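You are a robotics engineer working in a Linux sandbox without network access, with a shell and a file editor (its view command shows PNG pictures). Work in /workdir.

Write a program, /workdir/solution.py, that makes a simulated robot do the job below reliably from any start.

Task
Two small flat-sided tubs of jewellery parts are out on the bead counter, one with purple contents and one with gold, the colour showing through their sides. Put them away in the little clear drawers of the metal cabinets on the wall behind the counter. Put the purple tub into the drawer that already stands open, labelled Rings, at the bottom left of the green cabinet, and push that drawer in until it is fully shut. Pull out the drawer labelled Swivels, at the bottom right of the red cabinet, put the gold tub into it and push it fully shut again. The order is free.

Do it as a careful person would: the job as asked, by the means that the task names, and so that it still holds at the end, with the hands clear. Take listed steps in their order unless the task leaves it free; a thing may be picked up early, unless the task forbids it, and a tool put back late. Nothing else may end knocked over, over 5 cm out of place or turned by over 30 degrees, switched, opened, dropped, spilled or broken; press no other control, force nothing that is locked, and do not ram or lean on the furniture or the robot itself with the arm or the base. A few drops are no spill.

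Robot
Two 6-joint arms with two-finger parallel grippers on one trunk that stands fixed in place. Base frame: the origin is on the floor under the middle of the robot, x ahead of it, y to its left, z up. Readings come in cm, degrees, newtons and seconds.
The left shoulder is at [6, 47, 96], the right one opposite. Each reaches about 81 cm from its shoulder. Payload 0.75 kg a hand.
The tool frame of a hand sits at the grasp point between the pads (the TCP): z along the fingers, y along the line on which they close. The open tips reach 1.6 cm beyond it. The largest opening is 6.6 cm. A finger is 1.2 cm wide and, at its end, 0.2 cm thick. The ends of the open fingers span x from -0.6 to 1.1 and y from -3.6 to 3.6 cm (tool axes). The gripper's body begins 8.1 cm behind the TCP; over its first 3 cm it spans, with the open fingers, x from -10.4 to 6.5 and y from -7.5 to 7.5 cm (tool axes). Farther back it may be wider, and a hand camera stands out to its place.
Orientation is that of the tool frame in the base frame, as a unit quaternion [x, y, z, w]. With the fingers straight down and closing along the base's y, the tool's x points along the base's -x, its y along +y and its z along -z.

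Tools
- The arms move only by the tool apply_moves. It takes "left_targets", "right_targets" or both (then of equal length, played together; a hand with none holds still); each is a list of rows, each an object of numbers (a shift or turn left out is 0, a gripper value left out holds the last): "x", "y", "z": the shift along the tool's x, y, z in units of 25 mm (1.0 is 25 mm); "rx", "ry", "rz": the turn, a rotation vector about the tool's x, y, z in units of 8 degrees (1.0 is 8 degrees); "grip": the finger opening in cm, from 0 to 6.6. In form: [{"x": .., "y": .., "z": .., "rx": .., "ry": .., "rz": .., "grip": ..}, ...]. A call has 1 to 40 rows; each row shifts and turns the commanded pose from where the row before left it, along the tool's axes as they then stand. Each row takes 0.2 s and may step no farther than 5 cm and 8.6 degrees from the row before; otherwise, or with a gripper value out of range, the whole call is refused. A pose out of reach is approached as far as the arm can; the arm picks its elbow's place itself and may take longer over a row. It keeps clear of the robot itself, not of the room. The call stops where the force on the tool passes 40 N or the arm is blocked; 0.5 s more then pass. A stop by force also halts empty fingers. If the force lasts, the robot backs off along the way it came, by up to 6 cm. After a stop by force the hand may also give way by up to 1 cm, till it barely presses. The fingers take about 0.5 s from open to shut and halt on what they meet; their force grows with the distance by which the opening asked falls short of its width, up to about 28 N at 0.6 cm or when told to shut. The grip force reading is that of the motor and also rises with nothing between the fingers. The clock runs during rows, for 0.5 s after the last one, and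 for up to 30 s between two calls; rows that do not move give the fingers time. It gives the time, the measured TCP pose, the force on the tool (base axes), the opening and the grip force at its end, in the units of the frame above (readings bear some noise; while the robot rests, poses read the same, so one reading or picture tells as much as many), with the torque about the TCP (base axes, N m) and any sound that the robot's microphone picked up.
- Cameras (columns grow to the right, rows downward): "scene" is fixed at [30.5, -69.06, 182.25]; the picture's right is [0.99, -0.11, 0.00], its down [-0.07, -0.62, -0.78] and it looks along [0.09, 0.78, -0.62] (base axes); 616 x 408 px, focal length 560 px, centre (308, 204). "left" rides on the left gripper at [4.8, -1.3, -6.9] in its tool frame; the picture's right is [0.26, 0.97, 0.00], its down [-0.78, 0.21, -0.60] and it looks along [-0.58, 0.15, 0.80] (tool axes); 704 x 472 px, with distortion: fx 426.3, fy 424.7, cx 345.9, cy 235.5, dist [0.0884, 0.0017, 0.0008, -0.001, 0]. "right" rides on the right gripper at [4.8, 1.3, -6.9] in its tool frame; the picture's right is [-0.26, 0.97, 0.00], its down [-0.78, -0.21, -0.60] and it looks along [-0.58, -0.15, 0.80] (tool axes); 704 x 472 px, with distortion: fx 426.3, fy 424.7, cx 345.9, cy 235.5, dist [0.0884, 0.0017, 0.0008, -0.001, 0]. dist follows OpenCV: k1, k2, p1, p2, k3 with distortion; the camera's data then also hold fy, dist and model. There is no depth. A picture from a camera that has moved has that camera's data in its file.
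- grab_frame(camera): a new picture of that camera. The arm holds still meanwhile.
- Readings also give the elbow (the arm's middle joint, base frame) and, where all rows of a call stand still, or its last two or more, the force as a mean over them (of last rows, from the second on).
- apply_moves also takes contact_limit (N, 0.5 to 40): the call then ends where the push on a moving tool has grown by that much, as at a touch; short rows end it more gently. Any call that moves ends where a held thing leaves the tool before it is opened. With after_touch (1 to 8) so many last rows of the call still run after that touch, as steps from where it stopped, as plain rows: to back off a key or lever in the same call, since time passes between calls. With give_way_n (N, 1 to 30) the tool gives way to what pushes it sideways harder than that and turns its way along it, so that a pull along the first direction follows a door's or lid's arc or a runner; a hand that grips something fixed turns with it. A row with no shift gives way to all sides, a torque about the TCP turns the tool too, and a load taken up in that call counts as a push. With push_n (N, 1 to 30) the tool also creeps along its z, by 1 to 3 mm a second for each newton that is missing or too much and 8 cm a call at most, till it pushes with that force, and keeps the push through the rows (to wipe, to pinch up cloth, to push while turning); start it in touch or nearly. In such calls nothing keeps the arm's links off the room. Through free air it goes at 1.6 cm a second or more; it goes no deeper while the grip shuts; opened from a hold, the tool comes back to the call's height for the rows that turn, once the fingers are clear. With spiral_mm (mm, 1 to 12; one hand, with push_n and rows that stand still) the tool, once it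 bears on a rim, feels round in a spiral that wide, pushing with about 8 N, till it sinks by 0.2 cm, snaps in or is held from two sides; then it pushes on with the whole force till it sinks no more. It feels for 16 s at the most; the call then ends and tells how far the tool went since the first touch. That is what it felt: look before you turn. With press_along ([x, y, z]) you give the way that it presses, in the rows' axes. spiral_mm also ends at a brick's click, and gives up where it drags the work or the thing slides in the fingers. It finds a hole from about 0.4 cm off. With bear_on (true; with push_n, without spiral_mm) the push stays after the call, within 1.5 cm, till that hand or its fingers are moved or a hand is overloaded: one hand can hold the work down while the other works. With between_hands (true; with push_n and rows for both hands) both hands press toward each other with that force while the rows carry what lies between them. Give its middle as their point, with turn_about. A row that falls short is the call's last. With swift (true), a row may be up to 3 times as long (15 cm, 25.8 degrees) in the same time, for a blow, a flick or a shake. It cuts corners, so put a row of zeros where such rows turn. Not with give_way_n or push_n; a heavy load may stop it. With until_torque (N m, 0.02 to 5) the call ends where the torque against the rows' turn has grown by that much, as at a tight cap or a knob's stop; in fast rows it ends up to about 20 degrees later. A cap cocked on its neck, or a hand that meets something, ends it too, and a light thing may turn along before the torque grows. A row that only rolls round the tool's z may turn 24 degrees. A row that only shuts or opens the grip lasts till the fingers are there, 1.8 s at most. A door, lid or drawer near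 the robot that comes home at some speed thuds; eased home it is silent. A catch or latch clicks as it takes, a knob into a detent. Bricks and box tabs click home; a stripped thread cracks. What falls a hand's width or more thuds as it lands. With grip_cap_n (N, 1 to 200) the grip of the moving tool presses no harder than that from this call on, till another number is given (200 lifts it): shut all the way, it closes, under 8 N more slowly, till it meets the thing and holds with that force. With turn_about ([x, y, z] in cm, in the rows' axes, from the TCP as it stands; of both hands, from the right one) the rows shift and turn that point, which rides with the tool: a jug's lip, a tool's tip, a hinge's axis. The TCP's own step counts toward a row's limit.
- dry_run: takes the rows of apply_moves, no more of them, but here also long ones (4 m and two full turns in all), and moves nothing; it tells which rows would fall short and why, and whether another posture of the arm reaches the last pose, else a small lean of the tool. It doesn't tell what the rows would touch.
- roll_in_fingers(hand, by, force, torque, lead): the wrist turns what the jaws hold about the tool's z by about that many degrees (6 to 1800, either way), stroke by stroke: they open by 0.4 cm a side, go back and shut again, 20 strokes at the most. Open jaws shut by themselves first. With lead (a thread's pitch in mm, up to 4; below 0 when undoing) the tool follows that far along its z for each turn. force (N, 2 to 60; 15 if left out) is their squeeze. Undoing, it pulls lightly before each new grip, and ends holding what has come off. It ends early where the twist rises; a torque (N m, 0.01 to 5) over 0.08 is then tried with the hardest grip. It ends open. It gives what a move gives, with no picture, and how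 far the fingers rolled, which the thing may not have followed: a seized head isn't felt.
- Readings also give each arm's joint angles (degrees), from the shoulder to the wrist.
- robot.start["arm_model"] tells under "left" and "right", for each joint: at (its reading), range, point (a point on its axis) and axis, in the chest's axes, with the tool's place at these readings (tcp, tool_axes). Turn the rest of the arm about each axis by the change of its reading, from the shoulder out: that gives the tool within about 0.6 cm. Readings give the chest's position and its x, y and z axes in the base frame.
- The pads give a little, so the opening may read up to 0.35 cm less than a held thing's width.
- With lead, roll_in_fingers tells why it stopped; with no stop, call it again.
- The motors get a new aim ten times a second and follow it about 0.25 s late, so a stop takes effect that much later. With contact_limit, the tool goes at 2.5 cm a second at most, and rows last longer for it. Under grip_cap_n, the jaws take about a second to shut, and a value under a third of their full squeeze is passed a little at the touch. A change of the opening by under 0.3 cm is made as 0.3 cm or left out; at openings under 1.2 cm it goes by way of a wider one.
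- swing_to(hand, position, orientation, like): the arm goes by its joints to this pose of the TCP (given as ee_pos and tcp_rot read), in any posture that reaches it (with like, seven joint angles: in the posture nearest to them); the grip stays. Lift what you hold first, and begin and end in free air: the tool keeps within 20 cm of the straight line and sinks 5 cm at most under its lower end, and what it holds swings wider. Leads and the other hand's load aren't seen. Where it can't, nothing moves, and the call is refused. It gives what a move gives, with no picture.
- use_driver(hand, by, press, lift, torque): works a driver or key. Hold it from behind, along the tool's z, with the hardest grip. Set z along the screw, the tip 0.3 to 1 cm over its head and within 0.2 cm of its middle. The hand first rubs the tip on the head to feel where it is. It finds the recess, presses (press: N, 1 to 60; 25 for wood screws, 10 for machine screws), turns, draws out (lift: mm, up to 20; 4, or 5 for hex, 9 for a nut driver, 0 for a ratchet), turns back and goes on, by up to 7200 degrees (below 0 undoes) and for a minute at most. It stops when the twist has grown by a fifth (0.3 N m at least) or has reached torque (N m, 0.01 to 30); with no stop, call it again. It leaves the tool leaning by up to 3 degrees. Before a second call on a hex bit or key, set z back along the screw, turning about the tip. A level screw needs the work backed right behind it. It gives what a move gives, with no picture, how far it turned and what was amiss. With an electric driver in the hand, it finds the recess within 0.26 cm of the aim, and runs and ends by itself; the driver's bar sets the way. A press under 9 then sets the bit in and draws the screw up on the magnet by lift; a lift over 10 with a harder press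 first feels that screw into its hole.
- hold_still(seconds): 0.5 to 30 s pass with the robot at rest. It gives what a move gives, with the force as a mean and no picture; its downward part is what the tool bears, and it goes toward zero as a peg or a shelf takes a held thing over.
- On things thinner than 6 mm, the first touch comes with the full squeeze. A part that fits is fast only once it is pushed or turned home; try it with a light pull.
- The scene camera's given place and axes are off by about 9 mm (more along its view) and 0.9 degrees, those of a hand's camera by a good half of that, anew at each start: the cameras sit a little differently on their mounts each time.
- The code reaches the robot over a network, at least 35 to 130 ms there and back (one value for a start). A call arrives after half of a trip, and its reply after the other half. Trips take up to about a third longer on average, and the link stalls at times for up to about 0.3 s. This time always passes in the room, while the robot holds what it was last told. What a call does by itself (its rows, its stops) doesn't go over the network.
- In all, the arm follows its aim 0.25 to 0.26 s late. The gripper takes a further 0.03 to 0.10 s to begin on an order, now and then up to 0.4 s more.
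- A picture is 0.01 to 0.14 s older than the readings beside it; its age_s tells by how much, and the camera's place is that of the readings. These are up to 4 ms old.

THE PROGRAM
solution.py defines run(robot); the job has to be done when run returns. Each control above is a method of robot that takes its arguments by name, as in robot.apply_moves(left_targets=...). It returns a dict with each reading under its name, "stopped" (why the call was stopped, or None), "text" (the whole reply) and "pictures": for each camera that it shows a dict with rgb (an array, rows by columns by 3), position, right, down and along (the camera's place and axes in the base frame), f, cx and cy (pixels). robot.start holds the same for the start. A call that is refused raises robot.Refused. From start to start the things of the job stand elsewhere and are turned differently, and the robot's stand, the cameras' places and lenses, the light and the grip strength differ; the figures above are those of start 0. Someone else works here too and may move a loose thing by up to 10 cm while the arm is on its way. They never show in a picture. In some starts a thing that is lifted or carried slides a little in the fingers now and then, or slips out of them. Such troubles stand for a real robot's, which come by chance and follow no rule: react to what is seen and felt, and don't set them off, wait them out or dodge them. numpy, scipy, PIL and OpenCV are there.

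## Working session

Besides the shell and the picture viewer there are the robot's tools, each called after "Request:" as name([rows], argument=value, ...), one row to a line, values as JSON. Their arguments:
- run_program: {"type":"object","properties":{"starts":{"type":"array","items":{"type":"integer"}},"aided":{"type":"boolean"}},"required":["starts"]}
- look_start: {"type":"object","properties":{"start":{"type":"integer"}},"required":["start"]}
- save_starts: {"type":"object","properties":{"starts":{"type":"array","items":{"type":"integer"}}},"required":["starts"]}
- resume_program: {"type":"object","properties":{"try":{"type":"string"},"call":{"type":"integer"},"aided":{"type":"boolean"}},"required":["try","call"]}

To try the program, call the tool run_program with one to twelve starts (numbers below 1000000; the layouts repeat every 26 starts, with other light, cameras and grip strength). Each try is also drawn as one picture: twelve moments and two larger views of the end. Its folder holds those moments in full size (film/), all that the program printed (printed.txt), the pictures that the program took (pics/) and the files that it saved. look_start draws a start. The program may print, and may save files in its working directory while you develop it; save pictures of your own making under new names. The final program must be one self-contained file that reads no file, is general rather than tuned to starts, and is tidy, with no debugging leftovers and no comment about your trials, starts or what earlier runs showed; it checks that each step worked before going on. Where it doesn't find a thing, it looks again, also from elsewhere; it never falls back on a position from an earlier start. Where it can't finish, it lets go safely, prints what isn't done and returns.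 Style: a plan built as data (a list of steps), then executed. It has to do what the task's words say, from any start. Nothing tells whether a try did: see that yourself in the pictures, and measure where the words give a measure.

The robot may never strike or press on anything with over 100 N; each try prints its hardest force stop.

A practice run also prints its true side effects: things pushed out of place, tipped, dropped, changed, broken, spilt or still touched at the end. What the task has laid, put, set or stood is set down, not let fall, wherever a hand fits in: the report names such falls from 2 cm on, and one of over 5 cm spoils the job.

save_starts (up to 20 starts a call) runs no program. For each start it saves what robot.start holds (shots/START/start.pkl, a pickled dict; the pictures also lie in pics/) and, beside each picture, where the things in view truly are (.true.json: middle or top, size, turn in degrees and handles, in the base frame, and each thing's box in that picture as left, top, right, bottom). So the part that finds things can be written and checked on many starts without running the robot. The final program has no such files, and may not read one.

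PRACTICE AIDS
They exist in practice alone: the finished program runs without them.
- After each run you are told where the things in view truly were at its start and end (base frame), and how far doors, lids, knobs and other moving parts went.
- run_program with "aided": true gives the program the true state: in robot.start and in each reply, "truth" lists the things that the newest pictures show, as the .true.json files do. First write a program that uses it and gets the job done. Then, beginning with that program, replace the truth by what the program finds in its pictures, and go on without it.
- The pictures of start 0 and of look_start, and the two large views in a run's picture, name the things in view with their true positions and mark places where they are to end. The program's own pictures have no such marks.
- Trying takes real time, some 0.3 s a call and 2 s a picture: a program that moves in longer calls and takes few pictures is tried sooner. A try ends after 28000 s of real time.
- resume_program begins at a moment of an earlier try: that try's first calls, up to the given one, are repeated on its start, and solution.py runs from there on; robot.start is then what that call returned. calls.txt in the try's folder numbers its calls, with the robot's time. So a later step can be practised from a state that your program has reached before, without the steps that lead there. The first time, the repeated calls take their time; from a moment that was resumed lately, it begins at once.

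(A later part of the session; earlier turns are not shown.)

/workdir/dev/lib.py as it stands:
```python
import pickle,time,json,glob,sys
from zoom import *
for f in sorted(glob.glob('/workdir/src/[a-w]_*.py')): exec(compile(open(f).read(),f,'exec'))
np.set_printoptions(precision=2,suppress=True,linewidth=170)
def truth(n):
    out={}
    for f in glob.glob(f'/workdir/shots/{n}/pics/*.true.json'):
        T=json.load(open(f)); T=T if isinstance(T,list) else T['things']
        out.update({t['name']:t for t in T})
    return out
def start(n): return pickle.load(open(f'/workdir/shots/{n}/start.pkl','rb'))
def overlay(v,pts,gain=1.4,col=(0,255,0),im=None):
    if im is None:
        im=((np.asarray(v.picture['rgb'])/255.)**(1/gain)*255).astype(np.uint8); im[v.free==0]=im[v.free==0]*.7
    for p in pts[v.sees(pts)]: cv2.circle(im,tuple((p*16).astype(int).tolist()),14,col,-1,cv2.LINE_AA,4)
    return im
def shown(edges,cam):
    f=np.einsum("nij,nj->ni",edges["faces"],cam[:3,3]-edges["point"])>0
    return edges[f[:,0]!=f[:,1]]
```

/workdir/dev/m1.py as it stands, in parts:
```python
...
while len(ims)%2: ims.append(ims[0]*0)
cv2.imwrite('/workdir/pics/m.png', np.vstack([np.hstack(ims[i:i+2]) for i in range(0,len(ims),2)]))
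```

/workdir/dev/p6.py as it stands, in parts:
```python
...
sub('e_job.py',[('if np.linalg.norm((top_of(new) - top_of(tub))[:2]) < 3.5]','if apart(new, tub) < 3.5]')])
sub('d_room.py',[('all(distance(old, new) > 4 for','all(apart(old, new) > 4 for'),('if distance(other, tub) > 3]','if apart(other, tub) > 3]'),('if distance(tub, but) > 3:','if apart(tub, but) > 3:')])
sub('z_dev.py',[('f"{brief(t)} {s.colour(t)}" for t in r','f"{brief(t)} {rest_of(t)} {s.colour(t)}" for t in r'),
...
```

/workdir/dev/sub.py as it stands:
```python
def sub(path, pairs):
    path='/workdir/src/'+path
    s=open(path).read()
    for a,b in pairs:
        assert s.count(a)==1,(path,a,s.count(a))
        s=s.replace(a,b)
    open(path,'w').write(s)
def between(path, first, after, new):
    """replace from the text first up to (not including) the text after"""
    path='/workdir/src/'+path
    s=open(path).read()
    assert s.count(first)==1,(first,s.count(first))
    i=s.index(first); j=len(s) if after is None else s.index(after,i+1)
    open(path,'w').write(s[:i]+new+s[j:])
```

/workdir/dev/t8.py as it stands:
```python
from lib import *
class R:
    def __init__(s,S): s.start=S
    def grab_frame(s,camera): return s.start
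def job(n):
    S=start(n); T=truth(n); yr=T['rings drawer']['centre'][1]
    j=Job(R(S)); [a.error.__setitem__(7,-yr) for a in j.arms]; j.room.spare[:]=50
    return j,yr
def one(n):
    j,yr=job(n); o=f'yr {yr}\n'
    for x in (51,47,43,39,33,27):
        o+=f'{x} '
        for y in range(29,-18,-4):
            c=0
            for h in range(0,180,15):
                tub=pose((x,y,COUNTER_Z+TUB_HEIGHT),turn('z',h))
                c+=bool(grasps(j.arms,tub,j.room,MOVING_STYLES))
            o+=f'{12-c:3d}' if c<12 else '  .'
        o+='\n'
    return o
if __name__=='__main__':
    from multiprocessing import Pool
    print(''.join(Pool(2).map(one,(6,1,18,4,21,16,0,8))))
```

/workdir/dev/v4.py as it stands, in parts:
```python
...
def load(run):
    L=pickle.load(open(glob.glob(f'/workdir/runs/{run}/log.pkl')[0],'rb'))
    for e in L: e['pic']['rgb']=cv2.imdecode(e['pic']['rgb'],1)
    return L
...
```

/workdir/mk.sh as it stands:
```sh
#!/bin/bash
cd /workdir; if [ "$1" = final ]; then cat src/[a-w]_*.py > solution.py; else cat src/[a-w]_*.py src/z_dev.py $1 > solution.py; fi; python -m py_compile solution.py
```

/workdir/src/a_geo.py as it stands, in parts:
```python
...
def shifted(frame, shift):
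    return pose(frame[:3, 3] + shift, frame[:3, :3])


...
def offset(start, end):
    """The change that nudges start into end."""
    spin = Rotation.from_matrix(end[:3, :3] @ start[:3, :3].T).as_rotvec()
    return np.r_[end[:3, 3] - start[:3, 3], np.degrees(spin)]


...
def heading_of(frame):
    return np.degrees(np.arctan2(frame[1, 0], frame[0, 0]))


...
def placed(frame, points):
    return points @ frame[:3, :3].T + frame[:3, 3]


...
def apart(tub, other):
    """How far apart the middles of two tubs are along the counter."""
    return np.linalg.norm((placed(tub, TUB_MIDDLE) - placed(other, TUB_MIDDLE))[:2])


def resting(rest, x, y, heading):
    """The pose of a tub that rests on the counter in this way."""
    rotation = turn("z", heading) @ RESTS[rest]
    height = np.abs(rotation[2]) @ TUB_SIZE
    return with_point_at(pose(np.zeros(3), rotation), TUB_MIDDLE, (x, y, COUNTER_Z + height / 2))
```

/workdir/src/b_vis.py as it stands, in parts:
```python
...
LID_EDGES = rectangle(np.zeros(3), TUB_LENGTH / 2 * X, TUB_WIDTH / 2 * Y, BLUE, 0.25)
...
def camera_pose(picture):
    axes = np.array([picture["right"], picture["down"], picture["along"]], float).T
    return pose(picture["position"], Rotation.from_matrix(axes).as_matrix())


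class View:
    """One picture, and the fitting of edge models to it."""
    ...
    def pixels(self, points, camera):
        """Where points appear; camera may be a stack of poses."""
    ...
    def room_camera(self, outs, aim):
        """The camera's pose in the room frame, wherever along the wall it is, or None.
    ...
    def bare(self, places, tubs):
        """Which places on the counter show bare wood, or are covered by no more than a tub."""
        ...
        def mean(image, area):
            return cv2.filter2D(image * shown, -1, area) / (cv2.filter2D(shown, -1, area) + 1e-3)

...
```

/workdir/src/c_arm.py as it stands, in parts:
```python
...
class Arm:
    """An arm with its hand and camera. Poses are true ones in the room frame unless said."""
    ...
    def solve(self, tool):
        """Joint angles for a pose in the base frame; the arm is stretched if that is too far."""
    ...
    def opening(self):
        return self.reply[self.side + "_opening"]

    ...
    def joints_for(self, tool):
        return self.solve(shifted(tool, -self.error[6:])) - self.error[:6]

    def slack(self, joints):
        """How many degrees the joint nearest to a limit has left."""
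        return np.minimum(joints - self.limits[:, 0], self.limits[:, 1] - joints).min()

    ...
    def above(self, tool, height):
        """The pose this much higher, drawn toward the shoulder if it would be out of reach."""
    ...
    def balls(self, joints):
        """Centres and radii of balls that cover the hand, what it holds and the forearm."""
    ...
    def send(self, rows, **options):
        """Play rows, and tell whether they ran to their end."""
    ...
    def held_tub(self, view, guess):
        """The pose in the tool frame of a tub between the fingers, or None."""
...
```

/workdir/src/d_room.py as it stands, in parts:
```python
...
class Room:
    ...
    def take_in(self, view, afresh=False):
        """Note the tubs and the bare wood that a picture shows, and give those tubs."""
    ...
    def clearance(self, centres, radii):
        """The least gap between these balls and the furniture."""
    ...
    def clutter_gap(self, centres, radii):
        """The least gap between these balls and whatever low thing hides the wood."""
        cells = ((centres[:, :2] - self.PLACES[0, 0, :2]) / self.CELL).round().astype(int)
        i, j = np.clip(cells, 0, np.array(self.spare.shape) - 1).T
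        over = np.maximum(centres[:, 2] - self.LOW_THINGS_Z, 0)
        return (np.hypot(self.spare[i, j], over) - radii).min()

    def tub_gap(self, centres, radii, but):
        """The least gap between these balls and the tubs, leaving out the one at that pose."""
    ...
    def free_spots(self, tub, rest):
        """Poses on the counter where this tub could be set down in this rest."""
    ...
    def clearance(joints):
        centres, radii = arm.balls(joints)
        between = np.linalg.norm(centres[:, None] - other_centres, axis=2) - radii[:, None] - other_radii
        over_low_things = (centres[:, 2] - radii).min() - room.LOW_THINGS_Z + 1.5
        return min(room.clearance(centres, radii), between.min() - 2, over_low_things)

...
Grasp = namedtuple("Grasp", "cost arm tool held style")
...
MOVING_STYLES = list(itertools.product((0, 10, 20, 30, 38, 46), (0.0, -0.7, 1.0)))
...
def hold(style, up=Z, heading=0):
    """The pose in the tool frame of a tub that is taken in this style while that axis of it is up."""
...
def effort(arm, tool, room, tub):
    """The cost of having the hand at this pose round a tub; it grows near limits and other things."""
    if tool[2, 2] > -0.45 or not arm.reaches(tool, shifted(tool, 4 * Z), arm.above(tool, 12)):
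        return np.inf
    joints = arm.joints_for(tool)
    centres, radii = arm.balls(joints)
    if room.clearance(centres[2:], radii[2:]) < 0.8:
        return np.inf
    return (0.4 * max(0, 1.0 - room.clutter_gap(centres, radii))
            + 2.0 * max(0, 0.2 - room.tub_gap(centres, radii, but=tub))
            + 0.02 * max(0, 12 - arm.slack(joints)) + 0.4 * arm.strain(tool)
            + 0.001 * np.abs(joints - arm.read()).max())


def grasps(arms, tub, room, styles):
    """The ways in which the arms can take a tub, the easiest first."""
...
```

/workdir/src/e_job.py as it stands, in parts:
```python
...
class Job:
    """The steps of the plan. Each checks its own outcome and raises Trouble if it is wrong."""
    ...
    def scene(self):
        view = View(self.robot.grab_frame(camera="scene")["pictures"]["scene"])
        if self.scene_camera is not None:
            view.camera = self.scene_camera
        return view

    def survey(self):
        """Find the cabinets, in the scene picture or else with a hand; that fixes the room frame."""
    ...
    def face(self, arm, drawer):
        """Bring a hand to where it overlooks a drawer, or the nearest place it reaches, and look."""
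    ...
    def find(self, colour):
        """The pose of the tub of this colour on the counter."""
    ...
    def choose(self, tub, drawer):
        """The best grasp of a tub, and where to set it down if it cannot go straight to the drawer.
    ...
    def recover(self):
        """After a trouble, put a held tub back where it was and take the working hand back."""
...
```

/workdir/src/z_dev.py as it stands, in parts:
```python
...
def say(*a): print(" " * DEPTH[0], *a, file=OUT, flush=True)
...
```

```bash
cd /workdir/dev && cat > t20.py <<'EOF'
from t8 import *
def things(n):
    out=[]
    for f in glob.glob(f'/workdir/shots/{n}/pics/*scene*.true.json'):
        T=json.load(open(f)); out+=T if isinstance(T,list) else T['things']
    return out
def one(n):
    j,yr=job(n); T=truth(n); rng=np.random.default_rng(n)
    v=View(start(n)['pictures']['scene']); v.camera=v.room_camera(j.room.outs,0.6); j.room.take_in(v,True)
    tubs={k:resting('upright',T[k+' tub']['centre'][0],T[k+' tub']['centre'][1]-yr,T[k+' tub']['yaw']+90) for k in ('rings','swivels')}
    cups=[np.array(t['centre'][:2])-(0,yr) for t in things(n) if t['name']=='portion cup']
    res=[]
    while len(res)<12:
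        k=rng.choice(['rings','swivels']); a=rng.uniform(0,2*np.pi); r=rng.uniform(6,10)
        t=shifted(tubs[k],(r*np.cos(a),r*np.sin(a),0)); p=t[:2,3]
        if p[0]<25 or np.linalg.norm(p-(41,-30.4))<13 or any(np.linalg.norm(p-c)<7.5 for c in cups): continue
        o=tubs['swivels' if k=='rings' else 'rings']
        if apart(t,o)<6.5: continue
        j.room.tubs=[t,o] if k=='rings' else [t]
        j.room.outs={'Rings':11.5,'Swivels':0} if k=='rings' else {'Rings':0,'Swivels':11.4}
        try:
            g,s=j.choose(t,k.capitalize())
            c,rr=g.arm.balls(g.arm.joints_for(g.tool))
            res.append((n,yr,k,p.round(1).tolist(),round(heading_of(t)),g.arm.side,g.style,round(g.cost,2),s is not None,round(j.room.clutter_gap(c,rr),1),round(min(9,j.room.tub_gap(c,rr,t)),1),round(j.room.clearance(c[2:],rr[2:]),1)))
        except Trouble as e: res.append((n,yr,k,p.round(1).tolist(),round(heading_of(t)),'FAIL'))
    return res
if __name__=='__main__':
    from multiprocessing import Pool
    R_=sum(Pool(2).map(one,range(26),1),[]); pickle.dump(R_,open('t20.pkl','wb'))
    print(len(R_),'fail',sum(r[5]=='FAIL' for r in R_),'staged',sum(r[5]!='FAIL' and r[8] for r in R_))
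    for r in R_:
        if r[5]=='FAIL' or r[9]<-0.5 or r[10]<-0.1: print(*r)
EOF
time OMP_NUM_THREADS=1 python t20.py
```

```text
312 fail 3 staged 33
0 12.2 rings [48.5, -6.1] -172 left (10, 0.0) 1.35 True -1.9 9 1.9
1 -22.8 swivels [33.3, 18.9] -75 right (5, 1.0) 2.68 False -0.8 9 3.2
3 -22.8 swivels [30.7, 22.2] -23 right (5, 1.0) 2.63 False -0.8 9 3.2
5 12.2 swivels [50.1, 12.4] -1 left (46, -0.7) 0.91 True -1.0 9 1.7
5 12.2 swivels [44.8, 9.5] -1 left (5, 1.0) 2.58 False -0.6 9 1.7
5 12.2 swivels [48.6, 14.0] -1 left (46, -0.7) 0.87 True -0.9 9 1.7
8 17.2 rings [34.3, -12.2] -92 left (5, 1.0) 2.97 False -1.8 9 1.3
8 17.2 rings [25.1, -0.1] -92 left (5, 1.0) 2.64 False -1.0 6.1 3.2
8 17.2 rings [25.2, -8.2] -92 left (5, 1.0) 2.75 False -1.3 9 3.2
8 17.2 rings [26.2, -8.2] -92 left (5, 1.0) 2.46 False -0.6 9 3.2
8 17.2 rings [30.1, -12.8] -92 left (5, 1.0) 2.96 False -1.8 9 3.2
9 2.2 rings [46.0, -14.4] -2 FAIL
9 2.2 swivels [30.2, 16.4] -133 left (5, 1.0) 2.98 False -1.8 9 3.2
11 -22.8 rings [26.5, -0.3] 176 right (5, 1.0) 2.96 False -1.8 6.3 3.2
11 -22.8 rings [36.5, 2.1] 176 right (5, 1.0) 2.96 False -1.8 6.4 3.2
11 -22.8 rings [27.2, 0.8] 176 right (5, 1.0) 2.96 False -1.8 5.3 3.2
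11 -22.8 rings [36.0, 2.8] 176 right (5, 1.0) 2.85 False -1.3 8.0 3.2
12 -2.8 swivels [44.5, 14.7] -40 FAIL
13 -2.8 rings [34.5, -11.5] -135 right (5, 1.0) 3.77 False -1.8 9 3.2
14 -22.8 swivels [45.6, 0.8] 7 right (5, 1.0) 3.06 False -1.8 9 3.2
14 -22.8 rings [34.6, -9.5] 133 right (5, 1.0) 2.97 False -1.8 8.7 3.2
14 -22.8 swivels [47.2, 6.1] 7 right (5, 1.0) 2.95 False -1.3 9 1.8
14 -22.8 swivels [46.5, 2.2] 7 right (5, 1.0) 3.06 False -1.8 9 3.2
14 -22.8 swivels [40.3, -2.5] 7 right (5, 1.0) 3.05 False -1.8 9 3.2
14 -22.8 swivels [40.7, -2.3] 7 right (5, 1.0) 3.05 False -1.8 9 3.2
17 7.2 swivels [34.0, 8.7] -28 left (5, 1.0) 2.95 False -1.8 9 3.2
17 7.2 swivels [33.1, 8.2] -28 left (5, 1.0) 2.95 False -1.8 9 3.2
17 7.2 swivels [27.6, 8.9] -28 left (5, 1.0) 2.95 False -1.8 9 3.2
20 2.2 swivels [41.0, 15.0] 118 left (5, 1.0) 2.94 False -1.8 9 3.2
20 2.2 swivels [32.3, 17.8] 118 left (5, 1.0) 2.94 False -1.8 9 3.2
20 2.2 swivels [41.4, 17.0] 118 left (5, 1.0) 2.94 False -1.8 9 3.2
21 2.2 swivels [29.1, 10.4] 46 left (5, 1.0) 2.61 False -0.9 9 3.2
23 2.2 rings [46.8, -5.9] 82 FAIL
25 -2.8 swivels [45.2, 19.9] 2 left (0, 1.0) 3.02 False -1.5 9 0.9
real	9m30.589s
user	17m31.789s
sys	0m35.498s
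```

```bash
cd /workdir/dev && cat > t21.py <<'EOF'
from t8 import *
for n,k,p,h in ((9,'rings',(46,-14.4),-2),(12,'swivels',(44.5,14.7),-40),(23,'rings',(46.8,-5.9),82)):
    j,yr=job(n); T=truth(n)
    v=View(start(n)['pictures']['scene']); v.camera=v.room_camera(j.room.outs,0.6); j.room.take_in(v,True)
    t=resting('upright',*p,h); j.room.tubs=[t]
    j.room.outs={'Rings':11.5,'Swivels':0} if k=='rings' else {'Rings':0,'Swivels':11.4}
    print(n,'grasps',[(g.arm.side,g.style,round(g.cost,2)) for g in grasps(j.arms,t,j.room,MOVING_STYLES)][:5],'spots',len(list(j.room.free_spots(t,'upright')))//6, 'bare', j.room.bare.mean())
    for arm in j.arms:
        for hd in (0,180):
            o=[]
            for style in [(0,0),(10,0),(20,0),(30,0),(38,0),(46,0)]:
                tool=t@np.linalg.inv(hold(style,Z,hd)); jj=arm.joints_for(tool); c,r=arm.balls(jj)
                o.append(f"{arm.slack(jj):.0f}/{arm.slack(arm.joints_for(arm.above(tool,12))):.0f}/{j.room.clearance(c[2:],r[2:]):.1f}")
            print('  ',arm.side,hd,*o)
EOF
OMP_NUM_THREADS=1 python t21.py
```

```text
9 grasps [] spots 22 bare 0.7698660714285714
   left 0 -15/-15/1.1 -15/-15/1.4 -15/-15/1.7 -15/-1/1.9 -15/5/1.9 -15/9/1.3
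   left 180 -15/-15/1.0 -15/-15/0.7 -15/-15/0.5 -15/-15/0.4 -15/-15/0.4 -15/-15/0.0
   right 0 31/16/-2.5 37/31/-0.9 41/42/-0.4 36/50/-0.3 32/47/-0.0 32/43/0.3
   right 180 30/12/-2.9 21/10/-4.0 -0/9/-4.0 -15/-0/-4.0 -15/-1/-4.0 -15/-5/-4.0
12 grasps [] spots 28 bare 0.8094642857142857
   left 0 -3/-3/2.9 -2/-2/3.2 -1/-2/3.0 0/-1/2.7 2/0/2.5 -9/3/1.7
   left 180 32/17/-0.1 21/9/-0.4 -15/6/-0.8 -15/-3/-0.4 -15/-12/-0.8 -15/-27/-1.2
   right 0 -15/-15/1.2 -15/-15/1.1 -15/-15/1.0 -15/-15/1.0 -15/-15/1.0 -15/-15/0.5
   right 180 -15/-15/1.2 -15/-15/1.3 -15/-15/1.3 -15/-15/1.3 -15/-15/1.3 -15/-15/0.8
23 grasps [] spots 23 bare 0.7926785714285715
   left 0 -15/-15/1.8 -15/-15/1.6 -15/-15/1.2 -15/-15/0.9 -15/-15/0.8 -15/-15/0.3
   left 180 -15/-15/1.3 -15/9/-0.4 -15/11/-1.7 12/3/-1.0 19/11/-0.5 20/16/0.4
   right 0 -15/3/0.0 22/10/-1.6 29/16/-2.8 33/33/-4.0 31/42/-4.0 27/39/-4.0
   right 180 -15/7/0.3 -15/2/1.5 -15/-15/1.9 -15/-15/1.4 -15/-15/1.2 -15/-18/0.6
```

```bash
cd /workdir/dev && python - <<'EOF'
from sub import *
sub('d_room.py', [
("""    if room.clearance(centres[2:], radii[2:]) < 0.8:
        return np.inf
    return (0.4 * max(0, 1.0 - room.clutter_gap(centres, radii))
""", """    clearance = room.clearance(centres[2:], radii[2:])
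    if clearance < 0:
        return np.inf
    return (4.0 * max(0, 0.8 - clearance) + 0.4 * max(0, 1.0 - room.clutter_gap(centres, radii))
"""),
("arm.above(tool, 12)):\n        return np.inf", "arm.above(tool, 12), slack=1.5):\n        return np.inf"),
("+ 0.02 * max(0, 12 - arm.slack(joints))", "+ 0.02 * max(0, 12 - arm.slack(joints)) + max(0, 3 - arm.slack(joints))"),
])
EOF
OMP_NUM_THREADS=1 python t21.py | grep grasps; python - <<'EOF'
from t8 import *
j,yr=job(12); a=j.arms[0]; print(a.limits); t=resting('upright',44.5,14.7,-40)
print(a.joints_for(t@np.linalg.inv(hold((20,0),Z,0))))
EOF
```

```text
9 grasps [('right', (46, -0.7), np.float64(1.92)), ('right', (38, -0.7), np.float64(2.23)), ('right', (46, 0.0), np.float64(2.41)), ('right', (30, -0.7), np.float64(3.39))] spots 22 bare 0.7698660714285714
12 grasps [('left', (0, 1.0), np.float64(2.37))] spots 28 bare 0.8094642857142857
23 grasps [('left', (46, 1.0), np.float64(1.12)), ('left', (46, 0.0), np.float64(1.64)), ('left', (46, -0.7), np.float64(1.95))] spots 23 bare 0.7926785714285715
[[-175.  175.]
 [-104.   70.]
 [  26.  178.]
 [-175.  175.]
 [  12.  126.]
 [-175.  175.]]
[  42.77   23.58   92.85   -1.37   43.59 -176.4 ]
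```

```bash
cd /workdir && sed -n 1,40p runs/015_start33/dev.txt | cut -c1-160; sed -n 10,22p runs/015_start33/calls.txt
```

```text
 > survey
     TRUE rings tub [29.3  4.9 87.4] yaw 151.0 tilt 0
     TRUE rings drawer 11.5
     TRUE swivels drawer 0.0
     TRUE swivels tub [27.8 20.1 87.4] yaw -169.0 tilt 0
 > find gold
  #0 scene tubs [27.78 19.94 88.48] h103 s0 gold [29.05  4.57 88.83] h61 s0 purple
 > find purple
  #1 scene tubs [27.78 19.94 88.48] h104 s0 gold [29.05  4.57 88.83] h61 s0 purple
 #2 t33 locate Rings 11.48 n434 0.70 corr [-0.19  0.51  0.37 -5.25 -1.67  4.5 ]
 > take gold
  #4 lid n86 1.00 change [-0.47 -0.47 -0.28 -0.09  0.3  -2.31] at [27.31 19.47 88.19] h101 s0
  grip 0 -> 4.6 32.3N moved [-0.05 -0.02 -0.06]
     TRUE swivels tub [27.8 17.8 96.3] yaw -169.0 tilt 70
  #5 held n39 0.52 change [ -1.14   0.28   2.5   -0.53 -27.75   1.31] op 4.6
  !  the tub is not in the fingers as it should be
 TROUBLE the tub is not in the fingers as it should be
 > recover
     TRUE swivels tub [ 27.5  17.7 108.3] yaw -168.0 tilt 70
  #6 scene tubs [29.04  4.55 88.88] h61 s0 purple
  !  there is no free place for the tub
10 49.4 s apply_moves
11 49.5 s grab_frame
12 51.5 s apply_moves
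13 52.3 s apply_moves
14 53.8 s apply_moves
15 55.4 s apply_moves
16 57.5 s apply_moves
17 57.6 s grab_frame
18 60.0 s apply_moves
19 60.1 s grab_frame
```

```bash
cd /workdir && cat > dev/x_swing.py <<'EOF'

# lift with a weak grip once, so that the tub swings
_check = Job.check_hold
ONCE = [1]
def check_hold(s, arm, view):
    if ONCE[0]:
        ONCE[0] = 0
        for cap in (8, 5, 3.5, 2.5, 1.8, 1.3, 1):
            arm.send([{"grip": 0.0}] + [{}] * 6, grip_cap_n=cap)
            view = arm.view()
            h = arm.held_tub(view, arm.held)
            say("cap", cap, arm.opening(), arm.reply[arm.side + "_grip_force"])
            if h is None or np.linalg.norm(offset(arm.held, h)[3:]) > 40: break
        arm.send([{"grip": 0.0}] + [{}] * 4, grip_cap_n=200)
        view = arm.view()
    return _check(s, arm, view)
Job.check_hold = check_hold
PLAN = PLAN[:2]
EOF
./mk.sh dev/x_swing.py
```

```text
(no output)
```

Request:
run_program(starts=[41,43,39], aided=true)

```text
start 41: the program ran to its end; ended at 84 s after 45 calls; force stops 0; side effects: none; picture: runs/023_start41/film.png
truly, at the start (base frame, cm): rings tub middle [30.9, 16.0, 87.4], turned -180.0 degrees; rings drawer middle [61.4, 12.2, 100.4], slid to 11.5 (shut 0.0, open 11.5); swivels drawer middle [72.9, 26.2, 100.4], slid to 0.0 (shut 0.0, open 11.5); swivels tub middle [30.6, 26.3, 87.4], turned 116.0 degrees; kettle lid middle [41.1, -18.5, 107.5], turned to -0.0 degrees (shut 0.0, open 82.0); kettle switch middle [31.3, -23.7, 89.8], turned to 0.0 degrees (shut 0.0, open 14.0); kettle middle [41.0, -21.3, 97.4], turned -90.0 degrees; portion cup middle [36.0, 40.6, 89.3], turned 0.0 degrees; kettle base middle [41.0, -18.2, 87.1], turned -90.0 degrees; bugles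 tub middle [70.1, 26.2, 120.1], turned -92.0 degrees; numbers tub middle [70.1, 26.2, 126.7], turned -87.0 degrees; portion cup middle [36.0, 49.6, 89.3], turned 0.0 degrees; tabs tub middle [70.1, 26.2, 113.5], turned -89.0 degrees; axles tub middle [70.1, 26.2, 133.3], turned -91.0 degrees
truly, at the end (base frame, cm): rings tub middle [60.3, 12.2, 100.3], turned 90.0 degrees; rings compartment top [59.6, 12.2, 98.8], turned -90.0 degrees; rings drawer middle [61.4, 12.2, 100.4], slid to 11.5 (shut 0.0, open 11.5); swivels drawer middle [72.9, 26.2, 100.4], slid to 0.0 (shut 0.0, open 11.5); swivels tub middle [30.6, 26.3, 87.4], turned 116.0 degrees; snow tub middle [70.1, 12.2, 113.5], turned -90.0 degrees; labels tub middle [70.1, 4.0, 106.9], turned -93.0 degrees; fish tub middle [70.1, 4.0, 120.1], turned -89.0 degrees; snow drawer middle [72.9, 12.2, 113.6], slid to -0.0 (shut 0.0, open 11.5); wax drawer middle [72.9, 12.2, 107.0], slid to 0.0 (shut 0.0, open 11.5); crowns drawer middle [72.9, 12.2, 120.2], slid to 0.0 (shut 0.0, open 11.5); suckers tub middle [70.1, 12.2, 126.7], turned -95.0 degrees; suns drawer middle [72.9, 4.0, 113.6], slid to 0.0 (shut 0.0, open 11.5); tabs tub middle [70.1, 26.2, 113.5], turned -89.0 degrees; labels drawer middle [72.9, 4.0, 107.0], slid to 0.0 (shut 0.0, open 11.5); fish drawer middle [72.9, 4.0, 120.2], slid to 0.0 (shut 0.0, open 11.5)
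truly, parts that move: rings drawer slides from 0 (shut) to 115 (open) mm: 115 at the start, 114.9 to 115 on the way, 115 at the end; swivels drawer slides from 0 (shut) to 115 (open) mm: 0 at the start, 0 to 0 on the way, 0 at the end; kettle lid turns from 0 (shut) to 82 (open) degrees: -0 at the start, -0 to -0 on the way, -0 at the end; kettle switch turns from 0 (shut) to 14 (open) degrees: 0 at the start, 0 to 0 on the way, 0 at the end; snow drawer slides from 0 (shut) to 115 (open) mm: -0 at the start, -0 to -0 on the way, -0 at the end; wax drawer slides from 0 (shut) to 115 (open) mm: 0 at the start, 0 to 0 on the way, 0 at the end; crowns drawer slides from 0 (shut) to 115 (open) mm: 0 at the start, 0 to 0 on the way, 0 at the end; suns drawer slides from 0 (shut) to 115 (open) mm: 0 at the start, 0 to 0 on the way, 0 at the end
Both tubs are put away and both drawers are shut.

start 43: the program ran to its end; ended at 106 s after 60 calls; force stops 0; side effects: none; picture: runs/023_start43/film.png
truly, at the start (base frame, cm): rings tub middle [30.3, 0.7, 87.4], turned 64.0 degrees; rings drawer middle [61.4, 7.2, 100.4], slid to 11.5 (shut 0.0, open 11.5); swivels drawer middle [72.9, 21.2, 100.4], slid to 0.0 (shut 0.0, open 11.5); swivels tub middle [29.6, 8.9, 87.4], turned -118.0 degrees; kettle lid middle [41.1, -23.5, 107.5], turned to -0.0 degrees (shut 0.0, open 82.0); kettle switch middle [31.3, -28.7, 89.8], turned to 0.0 degrees (shut 0.0, open 14.0); kettle middle [41.0, -26.3, 97.4], turned -90.0 degrees; portion cup middle [47.1, 39.0, 89.3], turned 0.0 degrees; sequin spoon middle [47.1, 49.0, 86.7], turned 0.0 degrees; portion cup middle [47.1, 30.0, 89.3], turned 0.0 degrees; sequin bowl middle [49.1, 63.0, 88.8], turned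 0.0 degrees; kettle base middle [41.0, -23.2, 87.1], turned -90.0 degrees; chains tub middle [70.1, 45.8, 113.5], turned -92.0 degrees; tubes tub middle [70.1, 45.8, 120.1], turned -91.0 degrees; lockets tub middle [70.1, 54.0, 113.5], turned -88.0 degrees; spare jar cap middle [38.0, 81.0, 94.1], turned -90.0 degrees
truly, at the end (base frame, cm): rings tub middle [59.3, 7.3, 100.3], turned 80.0 degrees; rings compartment top [59.7, 7.2, 98.8], turned -90.0 degrees; rings drawer middle [61.5, 7.2, 100.4], slid to 11.4 (shut 0.0, open 11.5); swivels drawer middle [72.9, 21.2, 100.4], slid to 0.0 (shut 0.0, open 11.5); swivels tub middle [29.6, 8.9, 87.4], turned -118.0 degrees; snow tub middle [70.1, 7.2, 113.5], turned -90.0 degrees; labels tub middle [70.1, -1.0, 106.9], turned -93.0 degrees; fish tub middle [70.1, -1.0, 120.1], turned -89.0 degrees; snow drawer middle [72.9, 7.2, 113.6], slid to -0.0 (shut 0.0, open 11.5); wax drawer middle [72.9, 7.2, 107.0], slid to 0.0 (shut 0.0, open 11.5); crowns drawer middle [72.9, 7.2, 120.2], slid to 0.0 (shut 0.0, open 11.5); suckers tub middle [70.1, 7.2, 126.7], turned -95.0 degrees; suns drawer middle [72.9, -1.0, 113.6], slid to 0.0 (shut 0.0, open 11.5); tabs tub middle [70.1, 21.2, 113.5], turned -89.0 degrees; labels drawer middle [72.9, -1.0, 107.0], slid to 0.0 (shut 0.0, open 11.5); fish drawer middle [72.9, -1.0, 120.2], slid to 0.0 (shut 0.0, open 11.5)
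truly, parts that move: rings drawer slides from 0 (shut) to 115 (open) mm: 115 at the start, 113.9 to 115 on the way, 114 at the end; swivels drawer slides from 0 (shut) to 115 (open) mm: 0 at the start, 0 to 0 on the way, 0 at the end; kettle lid turns from 0 (shut) to 82 (open) degrees: -0 at the start, -0 to -0 on the way, -0 at the end; kettle switch turns from 0 (shut) to 14 (open) degrees: 0 at the start, 0 to 0 on the way, 0 at the end; snow drawer slides from 0 (shut) to 115 (open) mm: -0 at the start, -0 to -0 on the way, -0 at the end; wax drawer slides from 0 (shut) to 115 (open) mm: 0 at the start, 0 to 0 on the way, 0 at the end; crowns drawer slides from 0 (shut) to 115 (open) mm: 0 at the start, 0 to 0 on the way, 0 at the end; suns drawer slides from 0 (shut) to 115 (open) mm: 0 at the start, 0 to 0 on the way, 0 at the end
Both tubs are put away and both drawers are shut.

start 39: the program ran to its end; ended at 85 s after 45 calls; force stops 0; side effects: none; picture: runs/023_start39/film.png
truly, at the start (base frame, cm): rings tub middle [32.8, -4.5, 87.4], turned 135.0 degrees; rings compartment top [59.6, -2.8, 98.8], turned -90.0 degrees; rings drawer middle [61.4, -2.8, 100.4], slid to 11.5 (shut 0.0, open 11.5); swivels drawer middle [72.9, 11.2, 100.4], slid to 0.0 (shut 0.0, open 11.5); swivels tub middle [40.9, 6.3, 87.4], turned 153.0 degrees; kettle lid middle [41.1, -33.5, 107.5], turned to -0.0 degrees (shut 0.0, open 82.0); kettle middle [41.0, -36.3, 97.4], turned -90.0 degrees; kettle switch middle [31.3, -38.7, 89.8], turned to 0.0 degrees (shut 0.0, open 14.0); sequin bowl middle [45.8, 53.0, 88.8], turned 0.0 degrees; spare jar cap middle [38.0, 71.0, 94.1], turned -90.0 degrees; kettle base middle [41.0, -33.2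, 87.1], turned -90.0 degrees; sequin spoon middle [43.8, 39.0, 86.7], turned 0.0 degrees; portion cup middle [43.8, 29.0, 89.3], turned 0.0 degrees; spare jar middle [38.0, 71.0, 90.2], turned -90.0 degrees; portion cup middle [43.8, 20.0, 89.3], turned 0.0 degrees; glass gravel jar cap middle [38.0, 83.0, 94.1], turned -90.0 degrees
truly, at the end (base frame, cm): rings tub middle [60.9, -2.3, 100.3], turned -79.0 degrees; rings compartment top [59.6, -2.8, 98.8], turned -90.0 degrees; rings drawer middle [61.4, -2.8, 100.4], slid to 11.5 (shut 0.0, open 11.5); swivels drawer middle [72.9, 11.2, 100.4], slid to 0.0 (shut 0.0, open 11.5); swivels tub middle [40.9, 6.3, 87.4], turned 153.0 degrees; swivels compartment top [71.1, 11.2, 98.8], turned -90.0 degrees; snow tub middle [70.1, -2.8, 113.5], turned -90.0 degrees; labels tub middle [70.1, -11.0, 106.9], turned -93.0 degrees; snow drawer middle [72.9, -2.8, 113.6], slid to -0.0 (shut 0.0, open 11.5); fish tub middle [70.1, -11.0, 120.1], turned -89.0 degrees; wax drawer middle [72.9, -2.8, 107.0], slid to 0.0 (shut 0.0, open 11.5); crowns drawer middle [72.9, -2.8, 120.2], slid to 0.0 (shut 0.0, open 11.5); suckers tub middle [70.1, -2.8, 126.7], turned -95.0 degrees; suns drawer middle [72.9, -11.0, 113.6], slid to 0.0 (shut 0.0, open 11.5); cones tub middle [70.1, 11.2, 106.9], turned -89.0 degrees; labels drawer middle [72.9, -11.0, 107.0], slid to 0.0 (shut 0.0, open 11.5)
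truly, parts that move: rings drawer slides from 0 (shut) to 115 (open) mm: 115 at the start, 114.9 to 115 on the way, 115 at the end; swivels drawer slides from 0 (shut) to 115 (open) mm: 0 at the start, 0 to 0 on the way, 0 at the end; kettle lid turns from 0 (shut) to 82 (open) degrees: -0 at the start, -0 to -0 on the way, -0 at the end; kettle switch turns from 0 (shut) to 14 (open) degrees: 0 at the start, 0 to 0 on the way, 0 at the end; snow drawer slides from 0 (shut) to 115 (open) mm: -0 at the start, -0 to -0 on the way, -0 at the end; wax drawer slides from 0 (shut) to 115 (open) mm: 0 at the start, 0 to 0 on the way, 0 at the end; crowns drawer slides from 0 (shut) to 115 (open) mm: 0 at the start, 0 to 0 on the way, 0 at the end; suns drawer slides from 0 (shut) to 115 (open) mm: 0 at the start, 0 to 0 on the way, 0 at the end
Both tubs are put away and both drawers are shut.
```

```bash
cd /workdir && for s in 41 43; do sed -n '/> take/,$p' runs/023_start$s/dev.txt | head -32 | cut -c1-170; echo; done
```

```text
  > take purple
   #3 lid n86 1.00 change [ 0.07  0.04 -0.03 -0.27  0.08  0.11] at [30.92  3.81 88.56] h90 s0
   grip 0 -> 4.58 33.0N moved [-0.03 -0.02 -0.05]
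      TRUE rings tub [30.9  3.9 99.5] yaw -179.0 tilt 0
      TRUE rings tub [30.9  3.8 99.8] yaw -179.0 tilt 0
   #5 held n80 0.91 change [-0.07 -0.04  0.08  0.31 -1.71 -0.68] op 4.64
   cap 8 4.64 8.0
      TRUE rings tub [30.9  3.8 99.9] yaw -179.0 tilt 0
   #6 held n84 0.95 change [-0.07 -0.04  0.08  0.4  -1.75 -0.58] op 4.64
   cap 5 4.64 6.8
      TRUE rings tub [ 30.9   3.8 100. ] yaw -179.0 tilt 0
   #7 held n84 0.95 change [-0.07 -0.04  0.08  0.42 -1.64 -0.65] op 4.66
   cap 3.5 4.66 3.5
   #8 held n84 0.95 change [-0.07 -0.04  0.08  0.3  -1.64 -0.74] op 4.66
   cap 2.5 4.66 3.5
   #9 held n82 0.93 change [-0.08 -0.04  0.09  0.38 -1.72 -0.63] op 4.66
   cap 1.8 4.66 4.2
      TRUE rings tub [ 30.9   3.8 100.1] yaw -179.0 tilt 0
   #10 held n82 0.93 change [-0.08 -0.04  0.09  0.37 -1.72 -0.7 ] op 4.66
   cap 1.3 4.66 4.0
   #11 held n83 0.93 change [-0.08 -0.04  0.09  0.31 -1.77 -0.63] op 4.68
   cap 1 4.68 3.8
   #12 held n83 0.94 change [-0.08 -0.04  0.09  0.43 -1.69 -0.58] op 4.6
     TRUE rings tub [ 50.9   0.1 110.5] yaw 90.0 tilt 66
  #13 t70 locate Rings 11.47 n354 0.73 corr [-0.02  0.02 -0.03 -0.05  0.02  0.02]
  settle miss [ 0.05 -0.05 -0.31  0.38 -0.01 -0.29]
     TRUE rings tub [ 58.6   0.2 108.7] yaw 91.0 tilt 49
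  #14 held n85 0.97 change [-0.13 -0.    0.26 -0.32  4.55  0.34] op 4.6
  #14 t73 locate Rings 11.46 n250 0.60 corr [-0.01  0.24 -0.08 -0.22 -0.3   0.18]
  settle miss [ 0.04  0.    0.25  0.12 -0.25 -0.05]
     TRUE rings tub [ 58.3  -0.1 105. ] yaw 90.0 tilt 47
  #15 held n80 0.91 change [-0.01 -0.    0.02 -0.03 -0.22 -0.11] op 4.6

  > take purple
      TRUE rings tub [ 30.  -15.4  87.4] yaw 60.0 tilt 0
   #5 lid n5 0.06 change [-1.15  0.76  0.34  0.04  0.13 -1.03] at [29.23 -5.52 88.65] h-27 s0
  > find purple
   #6 scene tubs [ 29.84 -15.21  88.55] h-29 s0 upright purple [29.25  1.99 88.79] h-27 s0 upright gold [ 46.8  -20.53  88.44] h62 s0 upright None
  choose left style (15, 1.0) h-29 cost 2.52 
  #7 left tubs [ 30.04 -15.11  88.36] h-30 s0 upright None
  choose left style (15, 1.0) h-30 cost 2.51 
  > take purple
   settle miss [-0.11 -0.11  0.31 -0.35 -0.1  -0.31]
   #8 lid n86 1.00 change [ 0.09 -0.1  -0.03  0.68  0.33 -0.03] at [ 30.13 -15.21  88.33] h-30 s1
   grip 0 -> 4.62 19.9N moved [0.14 0.01 0.18]
      TRUE rings tub [ 29.1 -13.2  98.5] yaw 60.0 tilt 1
      TRUE rings tub [ 29.2 -13.1  98.8] yaw 60.0 tilt 1
   #10 held n77 0.91 change [ 0.12 -0.07 -0.08  1.02 -0.31  0.61] op 4.64
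   cap 8 4.64 9.0
      TRUE rings tub [ 29.2 -13.2  99.1] yaw 60.0 tilt 1
   #11 held n80 0.93 change [ 0.12 -0.07 -0.08  1.03 -0.24  0.7 ] op 4.66
   cap 5 4.66 6.3
   #12 held n78 0.91 change [ 0.12 -0.07 -0.08  1.02 -0.3   0.67] op 4.66
   cap 3.5 4.66 4.1
      TRUE rings tub [ 29.2 -13.2  99.2] yaw 60.0 tilt 0
   #13 held n82 0.95 change [ 0.12 -0.07 -0.08  1.1  -0.18  0.79] op 4.68
   cap 2.5 4.68 2.0
      TRUE rings tub [ 29.2 -13.2  99.3] yaw 60.0 tilt 0
   #14 held n80 0.93 change [ 0.12 -0.07 -0.08  1.05 -0.25  0.71] op 4.68
   cap 1.8 4.68 2.0
   #15 held n78 0.91 change [ 0.12 -0.07 -0.08  1.03 -0.31  0.64] op 4.68
   cap 1.3 4.68 2.7
      TRUE rings tub [ 29.2 -13.2  99.4] yaw 60.0 tilt 0
   #16 held n78 0.91 change [ 0.12 -0.07 -0.08  1.03 -0.24  0.63] op 4.68
   cap 1 4.68 2.1
```

```bash
cd /workdir && python - <<'EOF'
import sys; sys.path.insert(0,'dev')
from lib import *
L=pickle.load(open('/workdir/runs/015_start33/log.pkl','rb'))
from scipy.optimize import least_squares
S=start(7); 
class R: start=S
e4,e5=L[4],L[5]; print(e5['side'])
arm=Arm(R,e5['side'])
cam0=arm.mount  # nominal mount
def joints(e):
    return arm.solve(camera_pose(e['pic'])@np.linalg.inv(cam0))
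yr=truth(7)['rings drawer']['centre'][1]
sig=np.array([1.5,1,1,4,2.5,1.5,.7,1,.4]); e0=np.r_[np.zeros(7),-yr,0]
f=lambda err: np.r_[offset(arm.tool(joints(e4),err),e4['tool'])*20,offset(arm.tool(joints(e5),err),e5['tool'])*20,(err-e0)/sig]
r=least_squares(f,e0); print(r.x, f(r.x)[:12]/20)
held=hold((5,1.0)); print(e5['held'].round(2))
src=f'''

def restore(job):
    job.survey()
    arm = job.arms[{int(e5['side']=='right')}]
    arm.error = np.array({r.x.round(3).tolist()}); arm.mount = np.array({e5['mount'].tolist()}); arm.mount_known = arm.located = True
    arm.held = np.array({e5['held'].tolist()})
    tub = resting("upright", 27.31, 19.47, 101)
    if (arm.tool() @ arm.held)[:3, 0] @ tub[:3, 0] < 0: tub = resting("upright", 27.31, 19.47, 281)
    arm.grasp = Grasp(0, arm, tub @ np.linalg.inv(arm.held), arm.held, None)
    job.working = arm
    job.room.take_in(job.scene(), True)
    job.recover()
    job.find("gold")
PLAN = [("restore", restore)]
'''
open('dev/x_dangle.py','w').write(src)
L=pickle.load(open('/workdir/runs/023_start43/log.pkl','rb'))
im=cv2.imdecode(L[6]['pic']['rgb'],1); v=View(dict(L[6]['pic'],rgb=im)); 
t=resting('upright',46.8,-20.53,62)
o=overlay(v,v.pixels(placed(t,LID_EDGES['point'][::3]),L[6]['tool']))
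cv2.imwrite('pics/m.png',cv2.resize(o[...,::-1],None,fx=1.6,fy=1.6))
EOF
./mk.sh dev/x_dangle.py
```

```text
Traceback (most recent call last):
  File "<stdin>", line 3, in <module>
FileNotFoundError: [Errno 2] No such file or directory: '/workdir/runs/015_start33/log.pkl'
cat: dev/x_dangle.py: No such file or directory
```

Request:
resume_program(try="015_start33", call=17, aided=true)

```text
start 33: the program ran to its end; ended at 299 s after 118 calls; force stops 0; side effects: none; picture: runs/024_start33/film.png
truly, at the start (base frame, cm): rings tub middle [29.3, -17.9, 87.4], turned 151.0 degrees; rings drawer middle [61.4, -22.8, 100.4], slid to 11.5 (shut 0.0, open 11.5); swivels drawer middle [72.9, -8.8, 100.4], slid to 0.0 (shut 0.0, open 11.5); swivels tub middle [27.8, -2.7, 87.4], turned -169.0 degrees; kettle lid middle [41.1, -53.5, 107.5], turned to -0.0 degrees (shut 0.0, open 82.0); spare jar cap middle [38.0, 51.0, 94.1], turned -90.0 degrees; kettle middle [41.0, -56.3, 97.4], turned -90.0 degrees; glass gravel jar cap middle [38.0, 63.0, 94.1], turned -90.0 degrees; spare jar middle [38.0, 51.0, 90.2], turned -90.0 degrees; kettle switch middle [31.3, -58.7, 89.8], turned to 0.0 degrees (shut 0.0, open 14.0); sequin bowl middle [38.0, 38.4, 88.8], turned 0.0 degrees; kettle base middle [41.0, -53.2, 87.1], turned -90.0 degrees; glass gravel jar middle [38.0, 63.0, 90.2], turned -90.0 degrees; measuring jug middle [51.5, 65.0, 93.2], turned 0.0 degrees; bead jar cap middle [38.0, 75.0, 94.1], turned -90.0 degrees; sequin spoon middle [36.0, 24.4, 86.7], turned 0.0 degrees
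truly, at the end (base frame, cm): rings tub middle [71.4, -22.8, 100.3], turned 90.0 degrees; rings compartment top [71.1, -22.8, 98.8], turned -90.0 degrees; rings drawer middle [72.9, -22.8, 100.4], slid to -0.0 (shut 0.0, open 11.5); swivels drawer middle [72.9, -8.8, 100.4], slid to -0.0 (shut 0.0, open 11.5); swivels tub middle [69.4, -8.8, 100.3], turned 92.0 degrees; kettle lid middle [41.1, -53.5, 107.5], turned to -0.0 degrees (shut 0.0, open 82.0); spare jar cap middle [38.0, 51.0, 94.1], turned -90.0 degrees; glass gravel jar cap middle [38.0, 63.0, 94.1], turned -90.0 degrees; spare jar middle [38.0, 51.0, 90.2], turned -90.0 degrees; kettle middle [41.0, -56.3, 97.4], turned -90.0 degrees; sequin bowl middle [38.0, 38.4, 88.8], turned 0.0 degrees; glass gravel jar middle [38.0, 63.0, 90.2], turned -90.0 degrees; measuring jug middle [51.5, 65.0, 93.2], turned 0.0 degrees; kettle base middle [41.0, -53.2, 87.1], turned -90.0 degrees; bead jar cap middle [38.0, 75.0, 94.1], turned -90.0 degrees; sequin spoon middle [36.0, 24.4, 86.7], turned 0.0 degrees
truly, parts that move: rings drawer slides from 0 (shut) to 115 (open) mm: 115 at the start, -0 to 115 on the way, -0 at the end; swivels drawer slides from 0 (shut) to 115 (open) mm: 0 at the start, 0 to 112.5 on the way, -0 at the end; kettle lid turns from 0 (shut) to 82 (open) degrees: -0 at the start, -0 to -0 on the way, -0 at the end; kettle switch turns from 0 (shut) to 14 (open) degrees: 0 at the start, 0 to 0 on the way, 0 at the end; snow drawer slides from 0 (shut) to 115 (open) mm: -0 at the start, -0 to -0 on the way, -0 at the end; wax drawer slides from 0 (shut) to 115 (open) mm: 0 at the start, 0 to 0 on the way, 0 at the end; crowns drawer slides from 0 (shut) to 115 (open) mm: 0 at the start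, 0 to 0 on the way, 0 at the end; suns drawer slides from 0 (shut) to 115 (open) mm: 0 at the start, 0 to 0 on the way, 0 at the end
Both tubs are put away and both drawers are shut.
```

View /workdir/pics/m.png

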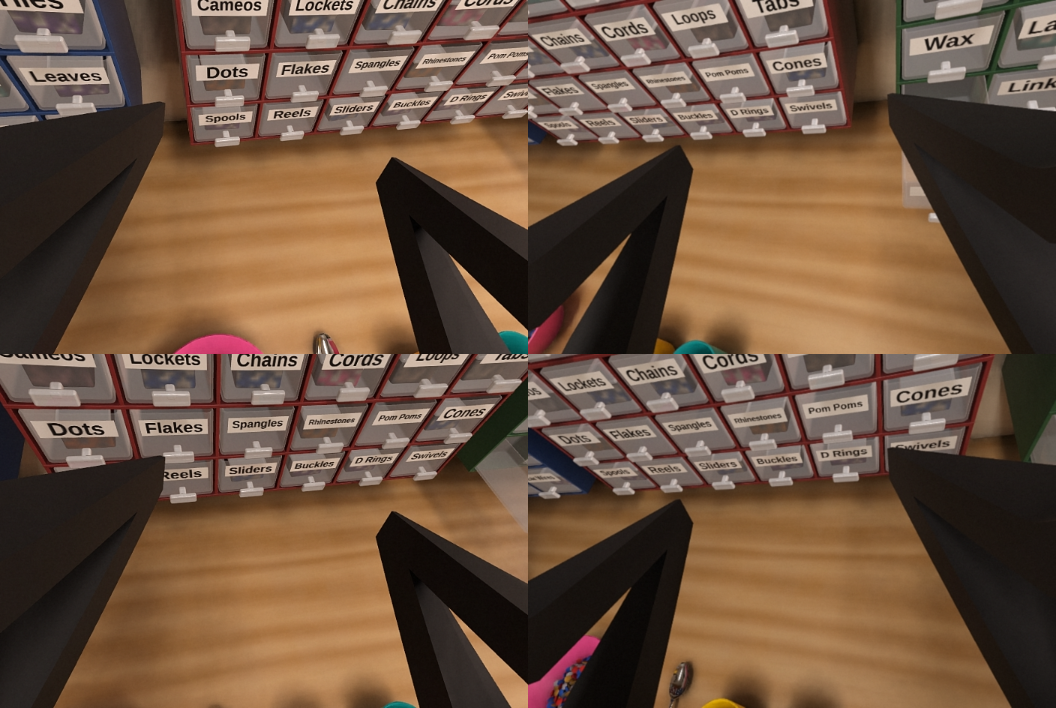

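```bash
cd /workdir && grep -n "choose\|held" runs/018_start33/dev.txt | head; cat > dev/x_dangle.py <<'EOF'

def restore(job):
    job.survey()
    arm = min(job.arms, key=lambda a: a.opening())
    arm.held = hold((5, 1.0))
    options = [resting("upright", 27.8, 20.1, h) for h in (101, 281)]
    tub = max(options, key=lambda t: (arm.tool() @ arm.held)[:3, 0] @ t[:3, 0])
    arm.grasp = Grasp(0, arm, tub @ np.linalg.inv(arm.held), arm.held, None)
    job.room.take_in(job.scene(), True)
    job.face(arm, "Rings")
    job.recover()
    job.find("gold")
PLAN = [("restore", restore)]
EOF
./mk.sh dev/x_dangle.py; cd dev; python - <<'EOF'
from lib import *
L=pickle.load(open('/workdir/runs/023_start43/log.pkl','rb'))
im=cv2.imdecode(L[6]['pic']['rgb'],1); v=View(dict(L[6]['pic'],rgb=im)); 
t=resting('upright',46.8,-20.53,62)
o=overlay(v,v.pixels(placed(t,LID_EDGES['point'][::3]),L[6]['tool']))
cv2.imwrite('/workdir/pics/m.png',cv2.resize(o[...,::-1],None,fx=1.6,fy=1.6))
EOF
```

```text
11:  choose right style (5, 1.0) h-119 cost 2.35 
13:  choose right style (5, 1.0) h-120 cost 1.79 
18:   #4 held n69 0.97 change [-0.13 -0.04  0.18 -0.15  2.78  0.  ] op 4.6
22:  #6 held n60 0.82 change [-0.29 -0.01  0.22  0.12  3.88  0.65] op 4.6
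25:  #7 held n65 0.88 change [-0.06  0.01  0.08  0.14 -0.31  0.02] op 4.6
56:  choose right style (5, 1.0) h-77 cost 1.97 
58:  choose right style (5, 1.0) h-79 cost 1.93 
63:   #19 held n66 0.96 change [-0.03  0.01 -0.01 -0.33 -0.39 -0.77] op 4.6
67:  #21 held n60 0.85 change [-0.03 -0.02  0.04 -0.1  -0.17  0.12] op 4.6
70:  #22 held n62 0.87 change [-0.02 -0.    0.03 -0.1  -0.38 -0.02] op 4.6
```

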